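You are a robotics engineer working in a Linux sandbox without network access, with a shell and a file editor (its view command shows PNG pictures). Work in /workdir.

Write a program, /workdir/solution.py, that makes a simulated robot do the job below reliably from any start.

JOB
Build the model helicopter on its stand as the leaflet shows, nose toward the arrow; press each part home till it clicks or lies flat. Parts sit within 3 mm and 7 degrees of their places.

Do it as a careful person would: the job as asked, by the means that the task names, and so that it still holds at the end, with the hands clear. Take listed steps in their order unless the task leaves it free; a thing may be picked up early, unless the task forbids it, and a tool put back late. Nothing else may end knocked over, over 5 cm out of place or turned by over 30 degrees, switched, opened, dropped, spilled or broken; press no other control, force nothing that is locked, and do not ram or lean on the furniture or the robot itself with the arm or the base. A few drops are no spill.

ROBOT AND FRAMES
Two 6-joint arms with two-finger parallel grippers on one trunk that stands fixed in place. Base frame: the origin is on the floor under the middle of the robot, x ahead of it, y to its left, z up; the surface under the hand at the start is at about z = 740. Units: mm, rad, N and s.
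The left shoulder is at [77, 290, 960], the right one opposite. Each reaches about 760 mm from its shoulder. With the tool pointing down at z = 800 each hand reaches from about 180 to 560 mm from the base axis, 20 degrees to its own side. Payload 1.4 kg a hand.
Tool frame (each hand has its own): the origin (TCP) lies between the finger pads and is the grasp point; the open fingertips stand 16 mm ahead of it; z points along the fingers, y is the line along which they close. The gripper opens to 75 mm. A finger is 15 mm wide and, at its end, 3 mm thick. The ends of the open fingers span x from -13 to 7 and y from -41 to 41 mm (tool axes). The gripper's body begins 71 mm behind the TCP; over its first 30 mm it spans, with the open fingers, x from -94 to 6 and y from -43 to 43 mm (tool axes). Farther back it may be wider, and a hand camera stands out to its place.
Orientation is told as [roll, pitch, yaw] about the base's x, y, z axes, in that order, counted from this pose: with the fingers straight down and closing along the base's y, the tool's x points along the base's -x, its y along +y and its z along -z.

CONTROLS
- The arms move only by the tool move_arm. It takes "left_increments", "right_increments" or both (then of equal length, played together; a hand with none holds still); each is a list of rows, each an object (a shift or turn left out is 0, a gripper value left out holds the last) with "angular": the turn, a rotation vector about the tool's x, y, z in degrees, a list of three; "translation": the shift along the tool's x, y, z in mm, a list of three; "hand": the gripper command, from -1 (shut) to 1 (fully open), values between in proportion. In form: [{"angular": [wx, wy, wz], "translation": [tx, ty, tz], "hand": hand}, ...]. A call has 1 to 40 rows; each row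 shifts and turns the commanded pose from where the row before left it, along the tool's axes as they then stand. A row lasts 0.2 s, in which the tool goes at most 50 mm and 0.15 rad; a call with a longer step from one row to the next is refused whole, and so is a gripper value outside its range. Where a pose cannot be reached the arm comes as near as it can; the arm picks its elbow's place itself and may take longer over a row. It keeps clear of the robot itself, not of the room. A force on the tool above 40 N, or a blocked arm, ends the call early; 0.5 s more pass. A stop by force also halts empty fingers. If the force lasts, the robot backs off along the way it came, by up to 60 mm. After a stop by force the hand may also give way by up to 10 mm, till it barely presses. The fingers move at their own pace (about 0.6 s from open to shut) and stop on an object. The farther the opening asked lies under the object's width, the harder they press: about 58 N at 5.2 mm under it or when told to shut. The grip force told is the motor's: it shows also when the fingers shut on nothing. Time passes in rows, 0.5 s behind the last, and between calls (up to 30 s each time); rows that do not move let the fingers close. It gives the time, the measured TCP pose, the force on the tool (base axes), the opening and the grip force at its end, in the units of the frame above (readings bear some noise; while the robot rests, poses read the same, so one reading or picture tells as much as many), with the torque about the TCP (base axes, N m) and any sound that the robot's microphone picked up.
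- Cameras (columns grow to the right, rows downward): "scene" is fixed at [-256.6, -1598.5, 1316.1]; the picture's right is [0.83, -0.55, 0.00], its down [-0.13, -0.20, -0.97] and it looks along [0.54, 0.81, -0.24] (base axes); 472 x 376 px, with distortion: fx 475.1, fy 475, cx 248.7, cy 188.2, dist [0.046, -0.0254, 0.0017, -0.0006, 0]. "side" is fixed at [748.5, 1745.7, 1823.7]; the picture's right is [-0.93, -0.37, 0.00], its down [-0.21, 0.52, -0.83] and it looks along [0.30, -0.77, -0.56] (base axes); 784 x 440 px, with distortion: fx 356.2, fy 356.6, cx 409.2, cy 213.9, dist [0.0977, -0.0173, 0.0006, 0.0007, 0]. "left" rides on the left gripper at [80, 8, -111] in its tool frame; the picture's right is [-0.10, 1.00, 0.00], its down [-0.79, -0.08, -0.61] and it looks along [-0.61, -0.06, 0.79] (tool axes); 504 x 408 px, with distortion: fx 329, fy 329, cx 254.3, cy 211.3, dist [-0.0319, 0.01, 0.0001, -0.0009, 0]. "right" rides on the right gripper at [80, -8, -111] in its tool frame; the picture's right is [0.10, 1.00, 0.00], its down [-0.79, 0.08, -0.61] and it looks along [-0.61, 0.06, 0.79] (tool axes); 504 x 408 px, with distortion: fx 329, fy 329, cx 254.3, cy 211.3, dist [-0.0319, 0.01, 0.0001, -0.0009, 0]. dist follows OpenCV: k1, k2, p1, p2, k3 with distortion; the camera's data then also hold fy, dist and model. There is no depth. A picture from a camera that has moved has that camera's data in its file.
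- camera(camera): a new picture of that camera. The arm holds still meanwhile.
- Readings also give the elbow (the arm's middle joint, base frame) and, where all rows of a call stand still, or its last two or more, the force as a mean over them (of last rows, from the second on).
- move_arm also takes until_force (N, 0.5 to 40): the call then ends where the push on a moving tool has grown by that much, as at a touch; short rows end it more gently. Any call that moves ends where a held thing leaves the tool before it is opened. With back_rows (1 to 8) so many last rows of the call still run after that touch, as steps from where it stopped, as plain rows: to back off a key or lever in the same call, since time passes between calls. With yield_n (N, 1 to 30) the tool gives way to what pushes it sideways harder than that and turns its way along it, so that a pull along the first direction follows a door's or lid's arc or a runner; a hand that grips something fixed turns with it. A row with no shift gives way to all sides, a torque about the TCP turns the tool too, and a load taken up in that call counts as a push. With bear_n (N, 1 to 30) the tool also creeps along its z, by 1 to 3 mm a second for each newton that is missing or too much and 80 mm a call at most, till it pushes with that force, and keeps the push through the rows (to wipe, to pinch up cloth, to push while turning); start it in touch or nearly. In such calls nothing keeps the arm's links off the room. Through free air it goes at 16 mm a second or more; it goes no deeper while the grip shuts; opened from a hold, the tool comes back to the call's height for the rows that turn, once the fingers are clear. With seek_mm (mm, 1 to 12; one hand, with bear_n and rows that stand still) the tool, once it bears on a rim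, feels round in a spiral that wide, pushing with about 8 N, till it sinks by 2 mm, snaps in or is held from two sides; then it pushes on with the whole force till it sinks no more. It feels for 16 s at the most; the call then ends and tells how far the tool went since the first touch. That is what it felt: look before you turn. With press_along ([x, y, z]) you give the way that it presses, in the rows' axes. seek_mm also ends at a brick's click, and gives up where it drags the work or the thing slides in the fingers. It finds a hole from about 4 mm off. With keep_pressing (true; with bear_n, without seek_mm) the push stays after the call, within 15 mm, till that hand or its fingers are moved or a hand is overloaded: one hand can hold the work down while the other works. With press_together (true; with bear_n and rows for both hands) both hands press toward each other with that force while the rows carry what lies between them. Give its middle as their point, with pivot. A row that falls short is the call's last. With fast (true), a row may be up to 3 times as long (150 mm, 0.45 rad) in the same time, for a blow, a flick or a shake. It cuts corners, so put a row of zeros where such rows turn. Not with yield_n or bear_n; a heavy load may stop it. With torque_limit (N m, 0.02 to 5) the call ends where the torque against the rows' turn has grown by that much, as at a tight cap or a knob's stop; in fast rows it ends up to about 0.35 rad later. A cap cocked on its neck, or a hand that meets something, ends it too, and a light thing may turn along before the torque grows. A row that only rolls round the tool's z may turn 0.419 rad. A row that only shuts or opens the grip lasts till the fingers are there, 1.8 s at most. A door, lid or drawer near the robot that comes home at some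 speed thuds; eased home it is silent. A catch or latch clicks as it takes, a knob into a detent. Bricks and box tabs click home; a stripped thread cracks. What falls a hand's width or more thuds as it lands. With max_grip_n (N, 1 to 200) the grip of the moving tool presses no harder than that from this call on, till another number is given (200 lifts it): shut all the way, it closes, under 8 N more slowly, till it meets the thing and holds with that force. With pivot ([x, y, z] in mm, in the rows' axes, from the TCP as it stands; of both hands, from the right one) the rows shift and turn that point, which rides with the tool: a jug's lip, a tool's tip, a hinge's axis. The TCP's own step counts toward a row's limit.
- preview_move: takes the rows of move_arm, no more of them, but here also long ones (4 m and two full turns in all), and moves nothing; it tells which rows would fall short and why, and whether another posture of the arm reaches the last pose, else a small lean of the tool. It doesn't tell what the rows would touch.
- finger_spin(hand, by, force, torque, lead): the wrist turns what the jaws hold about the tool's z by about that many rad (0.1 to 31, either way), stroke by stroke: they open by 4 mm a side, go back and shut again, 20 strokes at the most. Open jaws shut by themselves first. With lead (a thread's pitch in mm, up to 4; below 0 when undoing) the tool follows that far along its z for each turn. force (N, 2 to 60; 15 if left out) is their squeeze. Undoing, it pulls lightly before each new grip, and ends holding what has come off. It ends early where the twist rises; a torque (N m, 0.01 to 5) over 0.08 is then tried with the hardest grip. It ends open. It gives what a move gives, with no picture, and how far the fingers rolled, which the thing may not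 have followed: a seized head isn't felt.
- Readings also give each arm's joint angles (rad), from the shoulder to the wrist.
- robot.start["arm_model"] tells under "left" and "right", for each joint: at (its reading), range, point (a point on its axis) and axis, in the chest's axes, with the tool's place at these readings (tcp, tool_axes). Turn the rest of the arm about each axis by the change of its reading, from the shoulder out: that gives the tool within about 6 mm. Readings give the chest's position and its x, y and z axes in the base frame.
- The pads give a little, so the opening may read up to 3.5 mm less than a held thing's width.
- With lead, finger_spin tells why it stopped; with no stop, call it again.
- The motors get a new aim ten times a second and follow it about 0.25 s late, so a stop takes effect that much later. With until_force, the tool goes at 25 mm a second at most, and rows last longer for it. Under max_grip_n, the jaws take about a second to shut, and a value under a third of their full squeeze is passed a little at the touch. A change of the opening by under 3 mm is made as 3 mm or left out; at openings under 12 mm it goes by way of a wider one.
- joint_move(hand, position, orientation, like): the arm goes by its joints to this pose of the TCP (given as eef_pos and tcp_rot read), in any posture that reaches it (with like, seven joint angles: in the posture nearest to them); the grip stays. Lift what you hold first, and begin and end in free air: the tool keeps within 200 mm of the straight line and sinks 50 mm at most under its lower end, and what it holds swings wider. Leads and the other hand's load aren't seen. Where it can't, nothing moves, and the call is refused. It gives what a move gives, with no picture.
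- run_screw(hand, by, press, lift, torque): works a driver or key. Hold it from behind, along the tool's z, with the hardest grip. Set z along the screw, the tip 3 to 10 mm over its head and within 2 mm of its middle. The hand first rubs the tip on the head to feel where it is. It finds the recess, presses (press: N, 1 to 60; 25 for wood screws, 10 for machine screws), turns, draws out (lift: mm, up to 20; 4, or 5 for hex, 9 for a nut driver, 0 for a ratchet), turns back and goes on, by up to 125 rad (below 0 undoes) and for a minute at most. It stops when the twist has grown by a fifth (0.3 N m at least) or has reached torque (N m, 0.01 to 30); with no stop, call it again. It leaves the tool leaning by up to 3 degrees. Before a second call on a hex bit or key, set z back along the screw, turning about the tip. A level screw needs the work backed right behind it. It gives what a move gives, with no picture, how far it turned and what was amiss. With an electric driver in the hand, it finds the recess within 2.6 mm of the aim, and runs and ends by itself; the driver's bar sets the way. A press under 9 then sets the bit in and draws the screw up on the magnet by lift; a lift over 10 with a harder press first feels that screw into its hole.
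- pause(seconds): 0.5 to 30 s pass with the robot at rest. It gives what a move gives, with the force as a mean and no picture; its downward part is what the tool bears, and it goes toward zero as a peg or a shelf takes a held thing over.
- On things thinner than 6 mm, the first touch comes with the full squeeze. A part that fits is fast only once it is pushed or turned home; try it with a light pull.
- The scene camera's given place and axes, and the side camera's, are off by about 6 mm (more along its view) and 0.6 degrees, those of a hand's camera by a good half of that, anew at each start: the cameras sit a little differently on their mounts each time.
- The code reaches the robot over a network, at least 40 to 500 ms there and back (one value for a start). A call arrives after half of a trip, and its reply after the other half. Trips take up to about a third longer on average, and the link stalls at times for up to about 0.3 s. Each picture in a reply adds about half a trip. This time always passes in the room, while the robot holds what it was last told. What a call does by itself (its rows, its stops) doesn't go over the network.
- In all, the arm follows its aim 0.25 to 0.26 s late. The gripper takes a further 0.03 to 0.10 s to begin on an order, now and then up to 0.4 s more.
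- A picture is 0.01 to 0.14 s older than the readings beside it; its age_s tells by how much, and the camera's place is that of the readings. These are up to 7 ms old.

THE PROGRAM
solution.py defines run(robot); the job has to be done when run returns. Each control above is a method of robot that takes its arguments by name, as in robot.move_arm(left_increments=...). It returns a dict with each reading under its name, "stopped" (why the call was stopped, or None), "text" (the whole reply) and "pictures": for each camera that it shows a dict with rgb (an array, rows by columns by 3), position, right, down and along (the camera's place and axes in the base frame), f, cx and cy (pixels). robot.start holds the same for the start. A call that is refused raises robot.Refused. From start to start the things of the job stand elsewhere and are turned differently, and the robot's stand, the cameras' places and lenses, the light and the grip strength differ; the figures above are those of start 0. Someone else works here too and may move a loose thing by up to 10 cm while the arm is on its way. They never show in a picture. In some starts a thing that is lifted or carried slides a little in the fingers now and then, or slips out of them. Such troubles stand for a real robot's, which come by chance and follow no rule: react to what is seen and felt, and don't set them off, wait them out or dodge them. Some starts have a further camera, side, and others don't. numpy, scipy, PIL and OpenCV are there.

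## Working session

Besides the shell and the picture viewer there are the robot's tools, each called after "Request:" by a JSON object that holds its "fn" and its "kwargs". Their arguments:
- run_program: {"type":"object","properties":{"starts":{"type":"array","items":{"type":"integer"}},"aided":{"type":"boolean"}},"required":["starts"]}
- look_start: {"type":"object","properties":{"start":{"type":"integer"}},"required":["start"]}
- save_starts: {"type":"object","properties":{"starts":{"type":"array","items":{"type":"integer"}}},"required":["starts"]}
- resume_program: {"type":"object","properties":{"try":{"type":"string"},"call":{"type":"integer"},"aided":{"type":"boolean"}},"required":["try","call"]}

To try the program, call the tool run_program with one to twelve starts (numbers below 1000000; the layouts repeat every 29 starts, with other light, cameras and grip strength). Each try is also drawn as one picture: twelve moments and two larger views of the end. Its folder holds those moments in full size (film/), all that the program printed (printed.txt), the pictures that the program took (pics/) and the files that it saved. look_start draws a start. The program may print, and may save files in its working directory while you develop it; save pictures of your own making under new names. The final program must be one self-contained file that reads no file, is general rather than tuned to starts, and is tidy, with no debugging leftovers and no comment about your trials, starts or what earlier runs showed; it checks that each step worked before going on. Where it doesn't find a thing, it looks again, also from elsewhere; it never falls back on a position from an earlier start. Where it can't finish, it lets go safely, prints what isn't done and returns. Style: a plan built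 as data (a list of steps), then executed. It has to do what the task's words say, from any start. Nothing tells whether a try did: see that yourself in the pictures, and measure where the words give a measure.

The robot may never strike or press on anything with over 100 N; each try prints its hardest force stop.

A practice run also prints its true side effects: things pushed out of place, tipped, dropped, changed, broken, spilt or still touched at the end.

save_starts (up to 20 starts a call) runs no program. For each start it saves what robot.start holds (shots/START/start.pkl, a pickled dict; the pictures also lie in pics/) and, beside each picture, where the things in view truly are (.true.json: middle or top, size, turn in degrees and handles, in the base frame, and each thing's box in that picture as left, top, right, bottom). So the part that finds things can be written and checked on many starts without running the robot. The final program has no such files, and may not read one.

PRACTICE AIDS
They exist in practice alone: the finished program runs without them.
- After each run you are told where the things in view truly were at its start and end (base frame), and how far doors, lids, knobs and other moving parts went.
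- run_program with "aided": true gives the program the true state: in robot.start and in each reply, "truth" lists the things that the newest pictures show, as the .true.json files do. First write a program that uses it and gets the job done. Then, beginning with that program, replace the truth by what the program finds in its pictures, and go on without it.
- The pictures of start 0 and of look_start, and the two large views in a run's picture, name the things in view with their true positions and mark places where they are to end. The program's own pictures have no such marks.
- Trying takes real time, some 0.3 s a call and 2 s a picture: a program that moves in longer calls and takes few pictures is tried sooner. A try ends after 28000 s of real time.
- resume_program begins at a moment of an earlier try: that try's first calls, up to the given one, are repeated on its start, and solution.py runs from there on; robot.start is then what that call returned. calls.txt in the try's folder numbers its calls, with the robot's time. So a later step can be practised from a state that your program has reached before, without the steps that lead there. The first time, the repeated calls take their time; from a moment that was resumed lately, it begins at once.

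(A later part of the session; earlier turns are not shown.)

```bash
cd /workdir && ls && wc -l src/*.py && cat build.py
```

```text
an.py
ba.py
build.py
cal0.py
cal_left.npy
cal_right.npy
dev
e1.py
e2.py
e3.py
e4.py
geo.py
info.pkl
kin.py
mdl.py
old
ortho.py
ov.py
pics
runs
shots
solution.py
src
start0
state.pkl
tl.py
v
xlib.py
  207 src/a_geometry.py
   59 src/b_arm.py
  189 src/c_parts.py
  233 src/d_vision.py
  100 src/e_calibration.py
   81 src/f_world.py
  184 src/g_planner.py
  178 src/h_sight.py
  150 src/i_hand.py
  247 src/j_job.py
 1628 total
"""python build.py [final] [extra.py]: concatenates src/*.py into solution.py"""
import glob,sys,re
final='final' in sys.argv;out=[]
for f in sorted(glob.glob('/workdir/src/[a-z]_*.py')):
    L=[l for l in open(f).read().split('\n') if not re.match(r'from [a-z]_\w+ import \*',l) and not(final and l.rstrip().endswith('# DEV'))]
    out.append('\n'.join(L).strip('\n'))
s='\n\n\n'.join(out)+'\n'
s=re.sub(r'\n{4,}','\n\n\n',s)
for a in sys.argv[1:]:
    if a.endswith('.py'): s+='\n'+open(a).read()
    elif '=' in a: s+=a+'\n'
compile(s,'s','exec');open('/workdir/solution.py','w').write(s);print(len(s.split('\n')),'lines')
```

```bash
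cd /workdir && cat src/a_geometry.py src/b_arm.py src/c_parts.py
```

```text
from copy import copy
from functools import cache
from itertools import product

import cv2
import numpy as np
from scipy import ndimage
from scipy.spatial import ConvexHull
from scipy.spatial.transform import Rotation

import pickle, time  # DEV
np.set_printoptions(precision=1, suppress=True, linewidth=220)  # DEV
EVENTS, CLOCK, QUIET = [], [0.0], [False]  # DEV
def log(*a):  # DEV
    if not QUIET[0]: print("%5.0f" % CLOCK[0], *[round(float(x), 2) if isinstance(x, (float, np.floating)) else x for x in a], flush=True)  # DEV
def record(tag, picture, kind=None, *a):  # DEV
    EVENTS.append((tag, getattr(picture, "number", None), kind and kind.name, [(x.T, x.quality, x.seen, x.guess) if hasattr(x, "quality") else x for x in a]))  # DEV
# ---------------------------------------------------------------- geometry (mm, rad)

TABLE = 740.0
UP = np.array([0.0, 0.0, 1.0])
DEG = np.pi / 180


def rx(a):
    c, s = np.cos(a), np.sin(a)
    return np.array([[1, 0, 0], [0, c, -s], [0, s, c]])


def ry(a):
    c, s = np.cos(a), np.sin(a)
    return np.array([[c, 0, s], [0, 1, 0], [-s, 0, c]])


def rz(a):
    c, s = np.cos(a), np.sin(a)
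    return np.array([[c, -s, 0], [s, c, 0], [0, 0, 1]])


def pose(R=None, p=(0, 0, 0)):
    T = np.eye(4)
    if R is not None:
        T[:3, :3] = R
    T[:3, 3] = p
    return T


def shift(x, y, z):
    return pose(p=(x, y, z))


def lifted(T, height):
    return shift(0, 0, height) @ T


def inv(T):
    return pose(T[:3, :3].T, -T[:3, :3].T @ T[:3, 3])


def move(T, points):
    return np.asarray(points, float) @ T[:3, :3].T + T[:3, 3]


def norm(v):
    return np.linalg.norm(v, axis=-1)


def unit(v):
    return np.asarray(v, float) / np.maximum(norm(v)[..., None], 1e-12)


def ramp(x, low, high):
    return np.clip((x - low) / (high - low), 0, 1)


def twist(x):
    """Pose from a rotation vector x[:3] and a shift x[3:]."""
    return pose(cv2.Rodrigues(np.array(x[:3], float))[0], x[3:])


def untwist(T):
    return np.r_[Rotation.from_matrix(T[:3, :3]).as_rotvec(), T[:3, 3]]


def adjoint(T):
    """Carries a small twist from the frame T into the frame that T is given in."""
    A = np.zeros((6, 6))
    A[:3, :3] = A[3:, 3:] = T[:3, :3]
    A[3:, :3] = np.cross(T[:3, 3], T[:3, :3].T).T
    return A


def carry(T, cov):
    return adjoint(T) @ cov @ adjoint(T).T


def spread(turn, travel):
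    """Covariance of a twist from its deviations in degrees and mm, each one number or three."""
    return np.diag(np.r_[np.ones(3) * turn * DEG, np.ones(3) * travel] ** 2)


def box(x0, x1, y0, y1, z0, z1):
    return np.array([[x, y, z] for x in (x0, x1) for y in (y0, y1) for z in (z0, z1)], float)


def drum(r, z0, z1, x=0.0, sides=24):
    a = np.arange(sides) * 2 * np.pi / sides
    r *= 1.5 - 0.5 * np.cos(np.pi / sides)
    return np.array([[x + r * np.cos(b), r * np.sin(b), z] for b in a for z in (z0, z1)])


def rod(a, b, r):
    w = unit(np.subtract(b, a))
    u = unit(np.cross(w, UP))
    return a + drum(r, 0, norm(np.subtract(b, a)), sides=12) @ np.array([u, np.cross(w, u), w])


def plate(corners, thickness):
    return np.vstack([np.add(corners, 0.5 * s * np.array(thickness)) for s in (-1, 1)])


class Shape:
    """A rigid thing made of convex solids, each given as its corners and its colour."""

    def __init__(self, solids, step=1.5):
        self.pieces = list(solids)
        self.vertices = np.vstack([corners for corners, _ in self.pieces])
        self.solids, self.views, edges, first = [], {}, [], 0
        for corners, _ in self.pieces:
            hull = ConvexHull(corners)
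            planes = hull.equations[np.unique(hull.equations.round(4), axis=0, return_index=True)[1]]
            middle = (corners.min(0) + corners.max(0)) / 2
            self.solids.append((planes, middle, norm(corners - middle).max()))
            for f, (triangle, neighbours) in enumerate(zip(hull.simplices + first, hull.neighbors)):
                for k, g in enumerate(neighbours):
                    n, m = hull.equations[f, :3], hull.equations[g, :3]
                    if g > f and n @ m < 0.9999:
                        edges.append((triangle[k - 1], triangle[k - 2], n, m))
            first += len(corners)
        a, b, n, m = (np.array(column) for column in zip(*edges))
        along = self.vertices[b] - self.vertices[a]
        count = np.maximum(1, np.round(norm(along) / step)).astype(int)
        e = np.repeat(np.arange(len(a)), count)
        share = np.concatenate([(np.arange(c) + 0.5) / c for c in count])[:, None]
        self.ends, self.share = (a[e], b[e]), share  # DEV
        self.point = self.vertices[a[e]] + share * along[e]
        self.tangent, self.length = unit(along[e]), (norm(along) / count)[e]
        self.faces, self.sharp = (n[e], m[e]), (n * m).sum(1)[e] < 0.75
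        self.middle = (self.vertices.min(0) + self.vertices.max(0)) / 2
        self.radius = norm(self.vertices - self.middle).max()
        probes = np.vstack([self.vertices, self.point])
        self.probes = probes[np.unique(np.round(probes / 2.5), axis=0, return_index=True)[1]]

    def hit(self, eye, rays, grow=0.0):
        """Where eye + t * ray first enters the shape: t (inf for a miss) and the solid's number."""
        best, which, way = np.full(len(rays), np.inf), np.full(len(rays), -1), unit(rays)
        for index, (planes, middle, radius) in enumerate(self.solids):
            to = middle - eye
            near = np.flatnonzero(to @ to - (way @ to) ** 2 < (radius + 2 * abs(grow)) ** 2)
            if len(near):
                rate = rays[near] @ planes[:, :3].T
                t = (grow - planes[:, 3] - planes[:, :3] @ eye) / np.where(np.abs(rate) < 1e-9, 1e-9, rate)
                enter, leave = np.where(rate < 0, t, -np.inf).max(1), np.where(rate >= 0, t, np.inf).min(1)
                good = (enter < leave) & (enter > 0) & (enter < best[near])
                best[near[good]], which[near[good]] = enter[good], index
        return best, which

    def clearance(self, points, limit=20.0):
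        """How far the nearest of these points lies outside the shape (below 0: inside), up to a limit."""
        points = points[norm(points - self.middle) < self.radius + limit]
        for planes, middle, radius in self.solids if len(points) else ():
            near = points[norm(points - middle) < radius + limit]
            if len(near):
                limit = min(limit, (near @ planes[:, :3].T + planes[:, 3]).max(1).min())
        return limit

    def gap(self, other, T, limit):
        """The gap to another shape that has the pose T in this one's frame, up to a limit."""
        if norm(move(T, other.middle) - self.middle) > self.radius + other.radius + limit:
            return limit
        limit = self.clearance(move(T, other.probes), limit)
        return other.clearance(move(inv(T), self.probes), limit) if limit > 0 else limit

    def looks(self, direction):
        """Sample points that show from this direction, with their colours and weights; None is the surround."""
        key = tuple(np.round(2.6 * unit(direction)))
        if key not in self.views:
            w = unit(key)
            u = unit(np.cross(w, [0.6, 0.7, 0.4]))
            axes = np.array([u, np.cross(w, u)])
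            flat = (self.vertices - self.middle) @ axes.T
            pitch = max(0.8, np.sqrt(np.ptp(flat, axis=0).prod()) / 70)
            grid = np.stack(np.meshgrid(*(np.arange(c.min() - 8, c.max() + 8, pitch) for c in flat.T)), -1)
            eye = self.middle + 2000 * w
            rays = self.middle + grid.reshape(-1, 2) @ axes - eye
            t, which = self.hit(eye, rays)
            gap, nearest = ndimage.distance_transform_edt(which.reshape(grid.shape[:2]) < 0, return_indices=True)
            points = eye + t.reshape(gap.shape)[tuple(nearest)].reshape(-1, 1) * rays
            colours = np.array([colour for _, colour in self.pieces] + [None])[which]
            groups = {c: np.flatnonzero(colours == c) for c in dict.fromkeys(colours) if c}
            weights = {c: np.sqrt(len(k)) for c, k in groups.items()}
            counts = {c: int(np.ceil(90 * weights[c] / sum(weights.values()))) for c in groups}
            groups[None], counts[None] = np.flatnonzero(np.abs(gap.ravel() * pitch - 5) < 2), 50
            dice = np.random.default_rng(0)
            k = np.concatenate([dice.choice(groups[c], counts[c], len(groups[c]) < counts[c]) for c in groups])
            self.views[key] = points[k], colours[k]
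        return self.views[key]
from a_geometry import *
# ---------------------------------------------------------------- the arms

SIDE = {"left": 1.0, "right": -1.0}
FINGERS_DOWN = np.diag([-1.0, 1.0, -1.0])
JOINT_LOW = np.array([-2.58, -1.53, 0.35, -1.53, 0.1, -2.05])
JOINT_HIGH = np.array([3.01, 2.05, 3.05, 1.53, 3.0, 2.05])
UPPER_ARM, FOREARM, WRIST, WRIST_TO_TCP = 264.0, np.array([245.0, 0, 60.0]), 74.0, np.array([44.0, 0, 166.3])
CAMERA_MOUNT = {"left": twist([-0.4959, -0.5483, 1.603, 80.1, 8.2, -110.8]),
                "right": twist([-0.5327, -0.4844, 1.4168, 80.4, -7.9, -112.2])}


def shoulder(side):
    return np.array([60.0, 300.0 * SIDE[side], 960.0])


def chain(side, q):
    """The tool's pose, and a point on each joint's axis with that axis."""
    s = SIDE[side]
    A = rz(-s * q[0])
    B = A @ ry(q[1] + q[2] + q[3] - np.pi)
    C = B @ rx(s * (q[4] - np.pi / 2))
    R = C @ rz(s * q[5]) @ FINGERS_DOWN
    links = [shoulder(side), 20 * A[:, 0], UPPER_ARM * A @ ry(q[1])[:, 2], A @ ry(q[1] + q[2] - np.pi / 2) @ FOREARM,
             -WRIST * B[:, 2], np.zeros(3)]
    points = np.cumsum(links, axis=0)
    axes = np.array([-s * UP, A[:, 1], A[:, 1], A[:, 1], s * B[:, 0], s * C[:, 2]])
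    return pose(R, points[-1] + R @ WRIST_TO_TCP), points, axes


def forward(side, q):
    return chain(side, q)[0]


def backward(side, T):
    """Joint angles for tool poses (any number at once), and how far each set is inside its limits."""
    s, R = SIDE[side], T[..., :3, :3]
    x, y, z = np.moveaxis(T[..., :3, 3] - R @ WRIST_TO_TCP - shoulder(side), -1, 0)
    a = np.arctan2(y, x)
    M = R @ FINGERS_DOWN
    ahead, aside = (np.cos(a)[..., None] * M[..., 0, :] + np.sin(a)[..., None] * M[..., 1, :],
                    np.cos(a)[..., None] * M[..., 1, :] - np.sin(a)[..., None] * M[..., 0, :])
    b = np.arctan2(ahead[..., 2], M[..., 2, 2])
    r, z, fore = np.hypot(x, y) - 20 + WRIST * np.sin(b), z + WRIST * np.cos(b), norm(FOREARM)
    k = (r * r + z * z - UPPER_ARM ** 2 - fore ** 2) / (2 * UPPER_ARM * fore)
    bend = np.arccos(np.clip(k, -1, 1))
    q2 = np.arctan2(r, z) - np.arctan2(fore * np.sin(bend), UPPER_ARM + fore * np.cos(bend))
    q3 = bend + np.arctan2(FOREARM[2], FOREARM[0])
    q = np.stack([-s * a, q2, q3, b + np.pi - q2 - q3, np.pi / 2 - s * np.arcsin(np.clip(aside[..., 2], -1, 1)),
                  s * np.arctan2(aside[..., 0], aside[..., 1])], -1)
    return q, np.minimum(np.minimum(q - JOINT_LOW, JOINT_HIGH - q).min(-1), 2 * (0.97 - k))


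def weight_on_joints(q):
    """The arm's own weight on each joint, in proportion."""
    _, upper, fore, hand, lean, _ = np.moveaxis(q, -1, 0)
    hand = upper + fore + hand - np.pi
    fore = np.cos(upper + fore - np.pi / 2 - 0.24) - 0.3 * np.sin(hand)
    return np.stack([0 * fore, np.sin(upper) + 0.6 * fore, fore, -np.sin(hand), -np.cos(hand) * np.cos(lean), 0 * fore], -1)
from b_arm import *
# ---------------------------------------------------------------- the gripper and the kit

FINGER = [[(5.3, 0, 16), (5.3, 2.8, 16), (-5.6, 0, 16), (-5.6, 2.2, 16), (5.4, 7.6, -11.1), (5.4, 1, -11.1),
           (-18, 0, 2.2), (-44.8, 0, -40)],
          [(5.4, 7.6, -11.1), (5.4, 1, -11.1), (5.5, 22.8, -48), (5.5, 4, -48), (-42.8, 0.5, -40)]]
FINGER_BASE = box(-62, 6, 0, 23, -72, -46)
HOUSING = [box(-94, 6, -45, 45, -175, -71),
           np.array([(x, y, z) for x, z in ((62, -123), (96, -97), (111, -116), (77, -143)) for y in (-30, 30)], float),
           box(-80, 77, -25, 25, -150, -123), box(-85, -3, -40, 40, -270, -175)]


def both_fingers(solids, opening):
    return [(np.add(corners, (0, opening / 2, 0)) * (1, side, 1), "dark") for corners in solids for side in (-1, 1)]


@cache
def fingers(opening):
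    return Shape(both_fingers(FINGER, opening))


@cache
def gripper(opening):
    return Shape(both_fingers(FINGER + [FINGER_BASE], opening) + [(corners, "dark") for corners in HOUSING], 4.0)


def placed(x, y, turn, rest):
    return pose(rz(turn), (x, y, 0)) @ rest


class Kind:
    """A kind of thing: its shape (z up as built, nose toward -x), the ways it can lie and the ways to grip it.

    folds: how many turns about z leave it the same. lies: its rotations at rest, the usual ones first.
    pinches: (middle, width, frames whose y is the closing line, cost, whether it can be fitted from that grip).
    """

    def __init__(self, name, solids, folds=1, pinches=(), lies=(np.eye(3),), usual=1):
        self.name, self.shape, self.folds = name, Shape(solids), folds
        self.turns = np.array([pose(rz(2 * np.pi * i / folds)) for i in range(folds)])
        self.rests = [(pose(R, (0, 0, TABLE - (self.shape.vertices @ R[2]).min())),
                       2 * np.pi * (1 if R[2, 2] < 0.99 else (folds < ROUND) / folds)) for R in lies]
        self.usual_rests = self.rests[:usual]
        self.grips = [(pose(A, middle) @ pose(ry(lean) @ FINGERS_DOWN) @ shift(0, 0, -depth), width,
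                       cost + 0.12 * (depth - 5), fits)
                      for middle, width, frames, cost, fits in pinches for A in frames for depth in (5, 8.5, 12)
                      for lean in np.arange(-150, 151, 5) * DEG]

    def nearest(self, T, other):
        """Of the poses that look the same as T, the one that is turned most like the other."""
        turn = inv(T) @ other
        angle = np.arctan2(turn[1, 0] - turn[0, 1], turn[0, 0] + turn[1, 1])
        pitch = 2 * np.pi / self.folds
        return T @ pose(rz(angle if self.folds == ROUND else pitch * np.round(angle / pitch)))

    def offset(self, T, other):
        """The turn and the shift, in the frame of T, that bring a thing to the other pose."""
        return untwist(inv(T) @ self.nearest(other, T))

    def alike(self, T, other):
        offset = self.offset(T, other)
        return norm(offset[:3]) < 0.3 and norm(offset[3:]) < 9


def headings(*degrees):
    return [rz(a * DEG) for a in degrees]


def stand_solids():
    solids = [(box(-68.2, -46.1, 2.9, 9.3, 10, 12), "gold"),
              (plate([(-68.2, 15, 11), (-68.2, -2.7, 11), (-85.9, 6.1, 11)], (0, 0, 2)), "gold"),
              (box(-89.7, 89.7, -51.7, 51.7, 2.7, 11.95), "slate"), (box(-70, 70, -32, 32, 0, 2.7), "dark")]
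    for y in (-34, 34):
        for s in (-1, 1):
            solids += [(box(-15.7, 15.7, y + 4.15 * s, y + 7.5 * s, 11.95, 19), "dark"),
                       (box(57.1 * s, 61.8 * s, y - 5.7, y + 5.7, 11.95, 17.1), "dark")]
    return solids


def gear_solids():
    solids = [box(-37.9, 37.9, -14.8, 14.8, 19, 27.7)]
    for s in (-1, 1):
        solids += [rod((-55, 34 * s, 3), (55, 34 * s, 3), 2.85), drum(2.8, 27.7, 33.2, 28 * s)]
        for x in (-30, 30):
            solids += [rod((x, 34 * s, 3), (x, 27.4 * s, 17), 2.1), rod((x, 27.4 * s, 17), (x, 14 * s, 22.4), 2.1)]
    return [(corners, "light") for corners in solids]


def frame_solids():
    solids = [(corners, "dark") for corners in (box(-94.8, -41.2, -20, 20, 7.9, 12.6), box(-107, -41.2, -23.3, 23.3, 0, 7.9),
                                                box(-41.2, 107, -16, 16, 0, 7.9), box(-91.6, -44.3, -12.9, 12.9, 7.9, 12.65))]
    for x, outer, inner, top in ((-24, 12.7, 9.7, 16.2), (34, 12.7, 9.7, 16.2), (5, 6.9, 3.2, 35.6)):
        solids += [(drum(outer, 7.9, top, x), "light"), (drum(inner, 7.9, top + 0.05, x), "dark")]
    for x, half, top in ((65.1, 14.4, 12.5), (93.7, 11.4, 15.5)):
        solids += [(box(x - 11.45, x + 11.45, -half, half, 7.9, top), "light"),
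                   (box(x - 8.5, x + 8.5, 3 - half, half - 3, 7.9, top + 0.05), "dark")]
    return solids


def tail_solids():
    fins = [plate([(88.2, 0, 23.6), (x, 0, z), (x + 9.5, 0, z), (108, 0, 23.6)], (0, 1.4, 0)) for x, z in ((107, 49.9), (100.4, 0))]
    wing = plate([(x, y, 27.6) for x, y in ((62.3, 0), (76.2, 20), (83.3, 20), (83.3, -20), (76.2, -20))], (0, 0, 1.4))
    return [(box(-8, 8, -7.5, 7.5, 0, 31.4), "dark"), (rod((8, 0, 23.6), (122.2, 0, 23.6), 2.67), "light")] + [
        (corners, "red") for corners in fins + [wing]]


def canopy_solids():
    ribs = np.array([(-46.5, 3.1, 3.8), (-39, 10.9, 13.5), (-26, 18.5, 23.8), (-9, 23.3, 33.5), (8, 23.3, 40.3),
                     (25, 23.3, 43.2), (46.5, 23.3, 43.2)])

    def skin(stations, start, count, proud):
        c, s = np.cos(np.linspace(start, np.pi - start, count)), np.abs(np.sin(np.linspace(start, np.pi - start, count)))
        return np.vstack([np.c_[np.full(count, x), (np.interp(x, *ribs.T[:2]) + proud) * np.sign(c) * np.abs(c) ** 0.64,
                                (np.interp(x, *ribs.T[::2]) + proud) * s ** 0.64] for x in stations])

    return [(skin(ribs[:, 0], 0, 15, 0), "red"), (skin((-19.4, -9, 8, 21.6), 0.63, 11, 0.3), "dark")]


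def rotor_solids(colour, pitch):
    outline = [(x, side * half + sweep, 10.7 + pitch * side * half)
               for x, half, sweep in ((7.5, 3.5, 0), (35, 10.7, 0), (134, 6.7, 6.3)) for side in (-1, 1)]
    return [(drum(8.8, 0, 13.6), colour), (drum(3, 1, 13.65), "dark")] + [
        (plate(np.array(outline) * (s, s, 1), (0, 0, 1.4)), colour) for s in (-1, 1)]


def flybar_solids():
    return [(drum(7.7, 0, 17.4), "light")] + [
        solid for s in (-1, 1) for solid in ((rod((7 * s, 0, 13), (58.2 * s, 0, 13), 0.9), "light"),
                                             (rod((58.2 * s, 0, 13), (72 * s, 0, 13), 3.3), "dark"))]


def sleeve(colour, radius, height):
    return [(drum(radius, 0, height), colour), (drum(3.2, 1, height + 0.05), "dark")]


ROUND = 24
ACROSS, EITHER_WAY = headings(0), headings(0, 180)
HUB_GRIPS = [(headings(a, -a) if a else ACROSS, (a / 35) ** 2) for a in (0, 15, 30, 45)]
ROTOR_GRIPS = [((0, 0, 9.5), 17.6, frames, cost, True) for frames, cost in HUB_GRIPS] + [
    ((x, (x - 35) / 15.7, 11), 21.4 - (x - 40) / 12.4, EITHER_WAY, 1.5 + x / 50, False) for x in (55, 90)]
STAND = Kind("stand", stand_solids())
BLOCK = Kind("shaft block", [(box(-24.8, 24.8, -19.8, 19.8, 0, 29.7), "brown"), (drum(3.6, 1, 29.75), "dark")], 2)
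GEAR = Kind("landing gear", gear_solids(), 2, [((x, 0, 24), 29.6, ACROSS, abs(x) / 20, True) for x in (-12, 0, 12)])
FRAME = Kind("frame", frame_solids(), 1, [((-3, 0, 6.5), 32, EITHER_WAY, 0, True),
                                          ((5, 0, 30), 13.8, headings(*range(0, 360, 30)), 1.5, True)])
MOTOR = Kind("motor", [(drum(9.2, 3.1, 25.8), "light"), (drum(9.1, 0, 3.1), "dark"), (drum(3.6, 25.8, 35), "gold")], ROUND,
             [((0, 0, z), 18.4, ACROSS, abs(z - 16) / 12, True) for z in (15, 18, 21)], (ry(90 * DEG), np.eye(3)), 2)
RECEIVER = Kind("receiver", [(box(-7.75, 7.75, -10.75, 10.75, 0, 17.7), "green"), (box(-4.2, 4.2, -5.2, 5.2, 10, 17.75), "dark")], 2,
                [((0, 0, 14), 21.5, ACROSS, 0, True), ((0, 0, 14), 15.5, headings(90), 0, True)])
BATTERY = Kind("battery", [(box(-22.5, 22.5, -11.5, 11.5, 0, 17.5), "blue")], 2,
               [((0, 0, 14), 23, ACROSS, 0, True), ((0, 0, 14), 45, headings(90), 0.7, True)])
SHAFT = Kind("main shaft", [(drum(23.1, 24.2, 28.6), "light"), (drum(2.7, 0, 107), "light"), (drum(6.7, 28.6, 40), "light")], ROUND,
             [((0, 0, 38), 13.4, ACROSS, 0, True)] + [((0, 0, z), 5.4, ACROSS, z / 80, True) for z in (50, 65, 85)], (ry(105 * DEG),))
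TAIL = Kind("tail boom", tail_solids(), 1, [((0, 0, 24), 15, EITHER_WAY, 0, True)] + [
    ((x, 0, 23.6), 5.3, [rx(a * DEG) @ A for a in (-55, -45, -35, 0, 35, 45, 55) for A in EITHER_WAY], 1, False) for x in (28, 44)],
    (np.eye(3), ry(-8.3 * DEG) @ rx(90 * DEG), ry(-8.3 * DEG) @ rx(-90 * DEG)), 3)
CANOPY = Kind("canopy", canopy_solids(), 1, [((x, 0, 17), 46.4, EITHER_WAY, abs(x - 12) / 20, True) for x in (6, 20)])
SWASHPLATE = Kind("swashplate", sleeve("blue", 12.4, 11.8), ROUND, [((0, 0, 9), 24.8, ACROSS, 0, True)])
LOWER_ROTOR = Kind("lower rotor", rotor_solids("dark", 0.12), 2, ROTOR_GRIPS)
SPACER = Kind("spacer", sleeve("gold", 7.4, 17.5), ROUND, [((0, 0, 13), 14.8, ACROSS, 0, True)])
UPPER_ROTOR = Kind("upper rotor", rotor_solids("red", -0.12), 2, ROTOR_GRIPS)
FLYBAR = Kind("flybar", flybar_solids(), 2, [((0, 0, 13), 15.3, frames, cost, True) for frames, cost in HUB_GRIPS])
IN_BLOCK = shift(0, 0, 5.8)
BLOCK_WITH_SHAFT = Kind("shaft in its block", BLOCK.shape.pieces + [(move(IN_BLOCK, c), colour) for c, colour in SHAFT.shape.pieces], 2)


class Step:
    """A part, the part it goes on, its seat there, and how far above the seat the two first meet."""

    def __init__(self, kind, host, seat, entry, turn=0):
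        self.kind, self.host, self.seat, self.entry = kind, host, pose(rz(turn * DEG), seat), entry


PLAN = [
    Step(GEAR, STAND, (0, 0, 12), 7),
    Step(FRAME, GEAR, (-5, 0, 28), 6),
    Step(MOTOR, FRAME, (-24, 0, 8), 8.5),
    Step(MOTOR, FRAME, (34, 0, 8), 8.5),
    Step(RECEIVER, FRAME, (65.1, 0, 8), 5),
    Step(BATTERY, FRAME, (-68, 0, 8), 5),
    Step(SHAFT, FRAME, (5, 0, 12), 24),
    Step(CANOPY, FRAME, (-87.5, 0, 8), 18),
    Step(TAIL, FRAME, (93.7, 0, 8), 8),
    Step(SWASHPLATE, SHAFT, (0, 0, 40), 67),
    Step(LOWER_ROTOR, SHAFT, (0, 0, 52), 55, turn=61),
    Step(SPACER, SHAFT, (0, 0, 66), 41),
    Step(UPPER_ROTOR, SHAFT, (0, 0, 84), 23, turn=-28),
    Step(FLYBAR, SHAFT, (0, 0, 98), 9),
]
```

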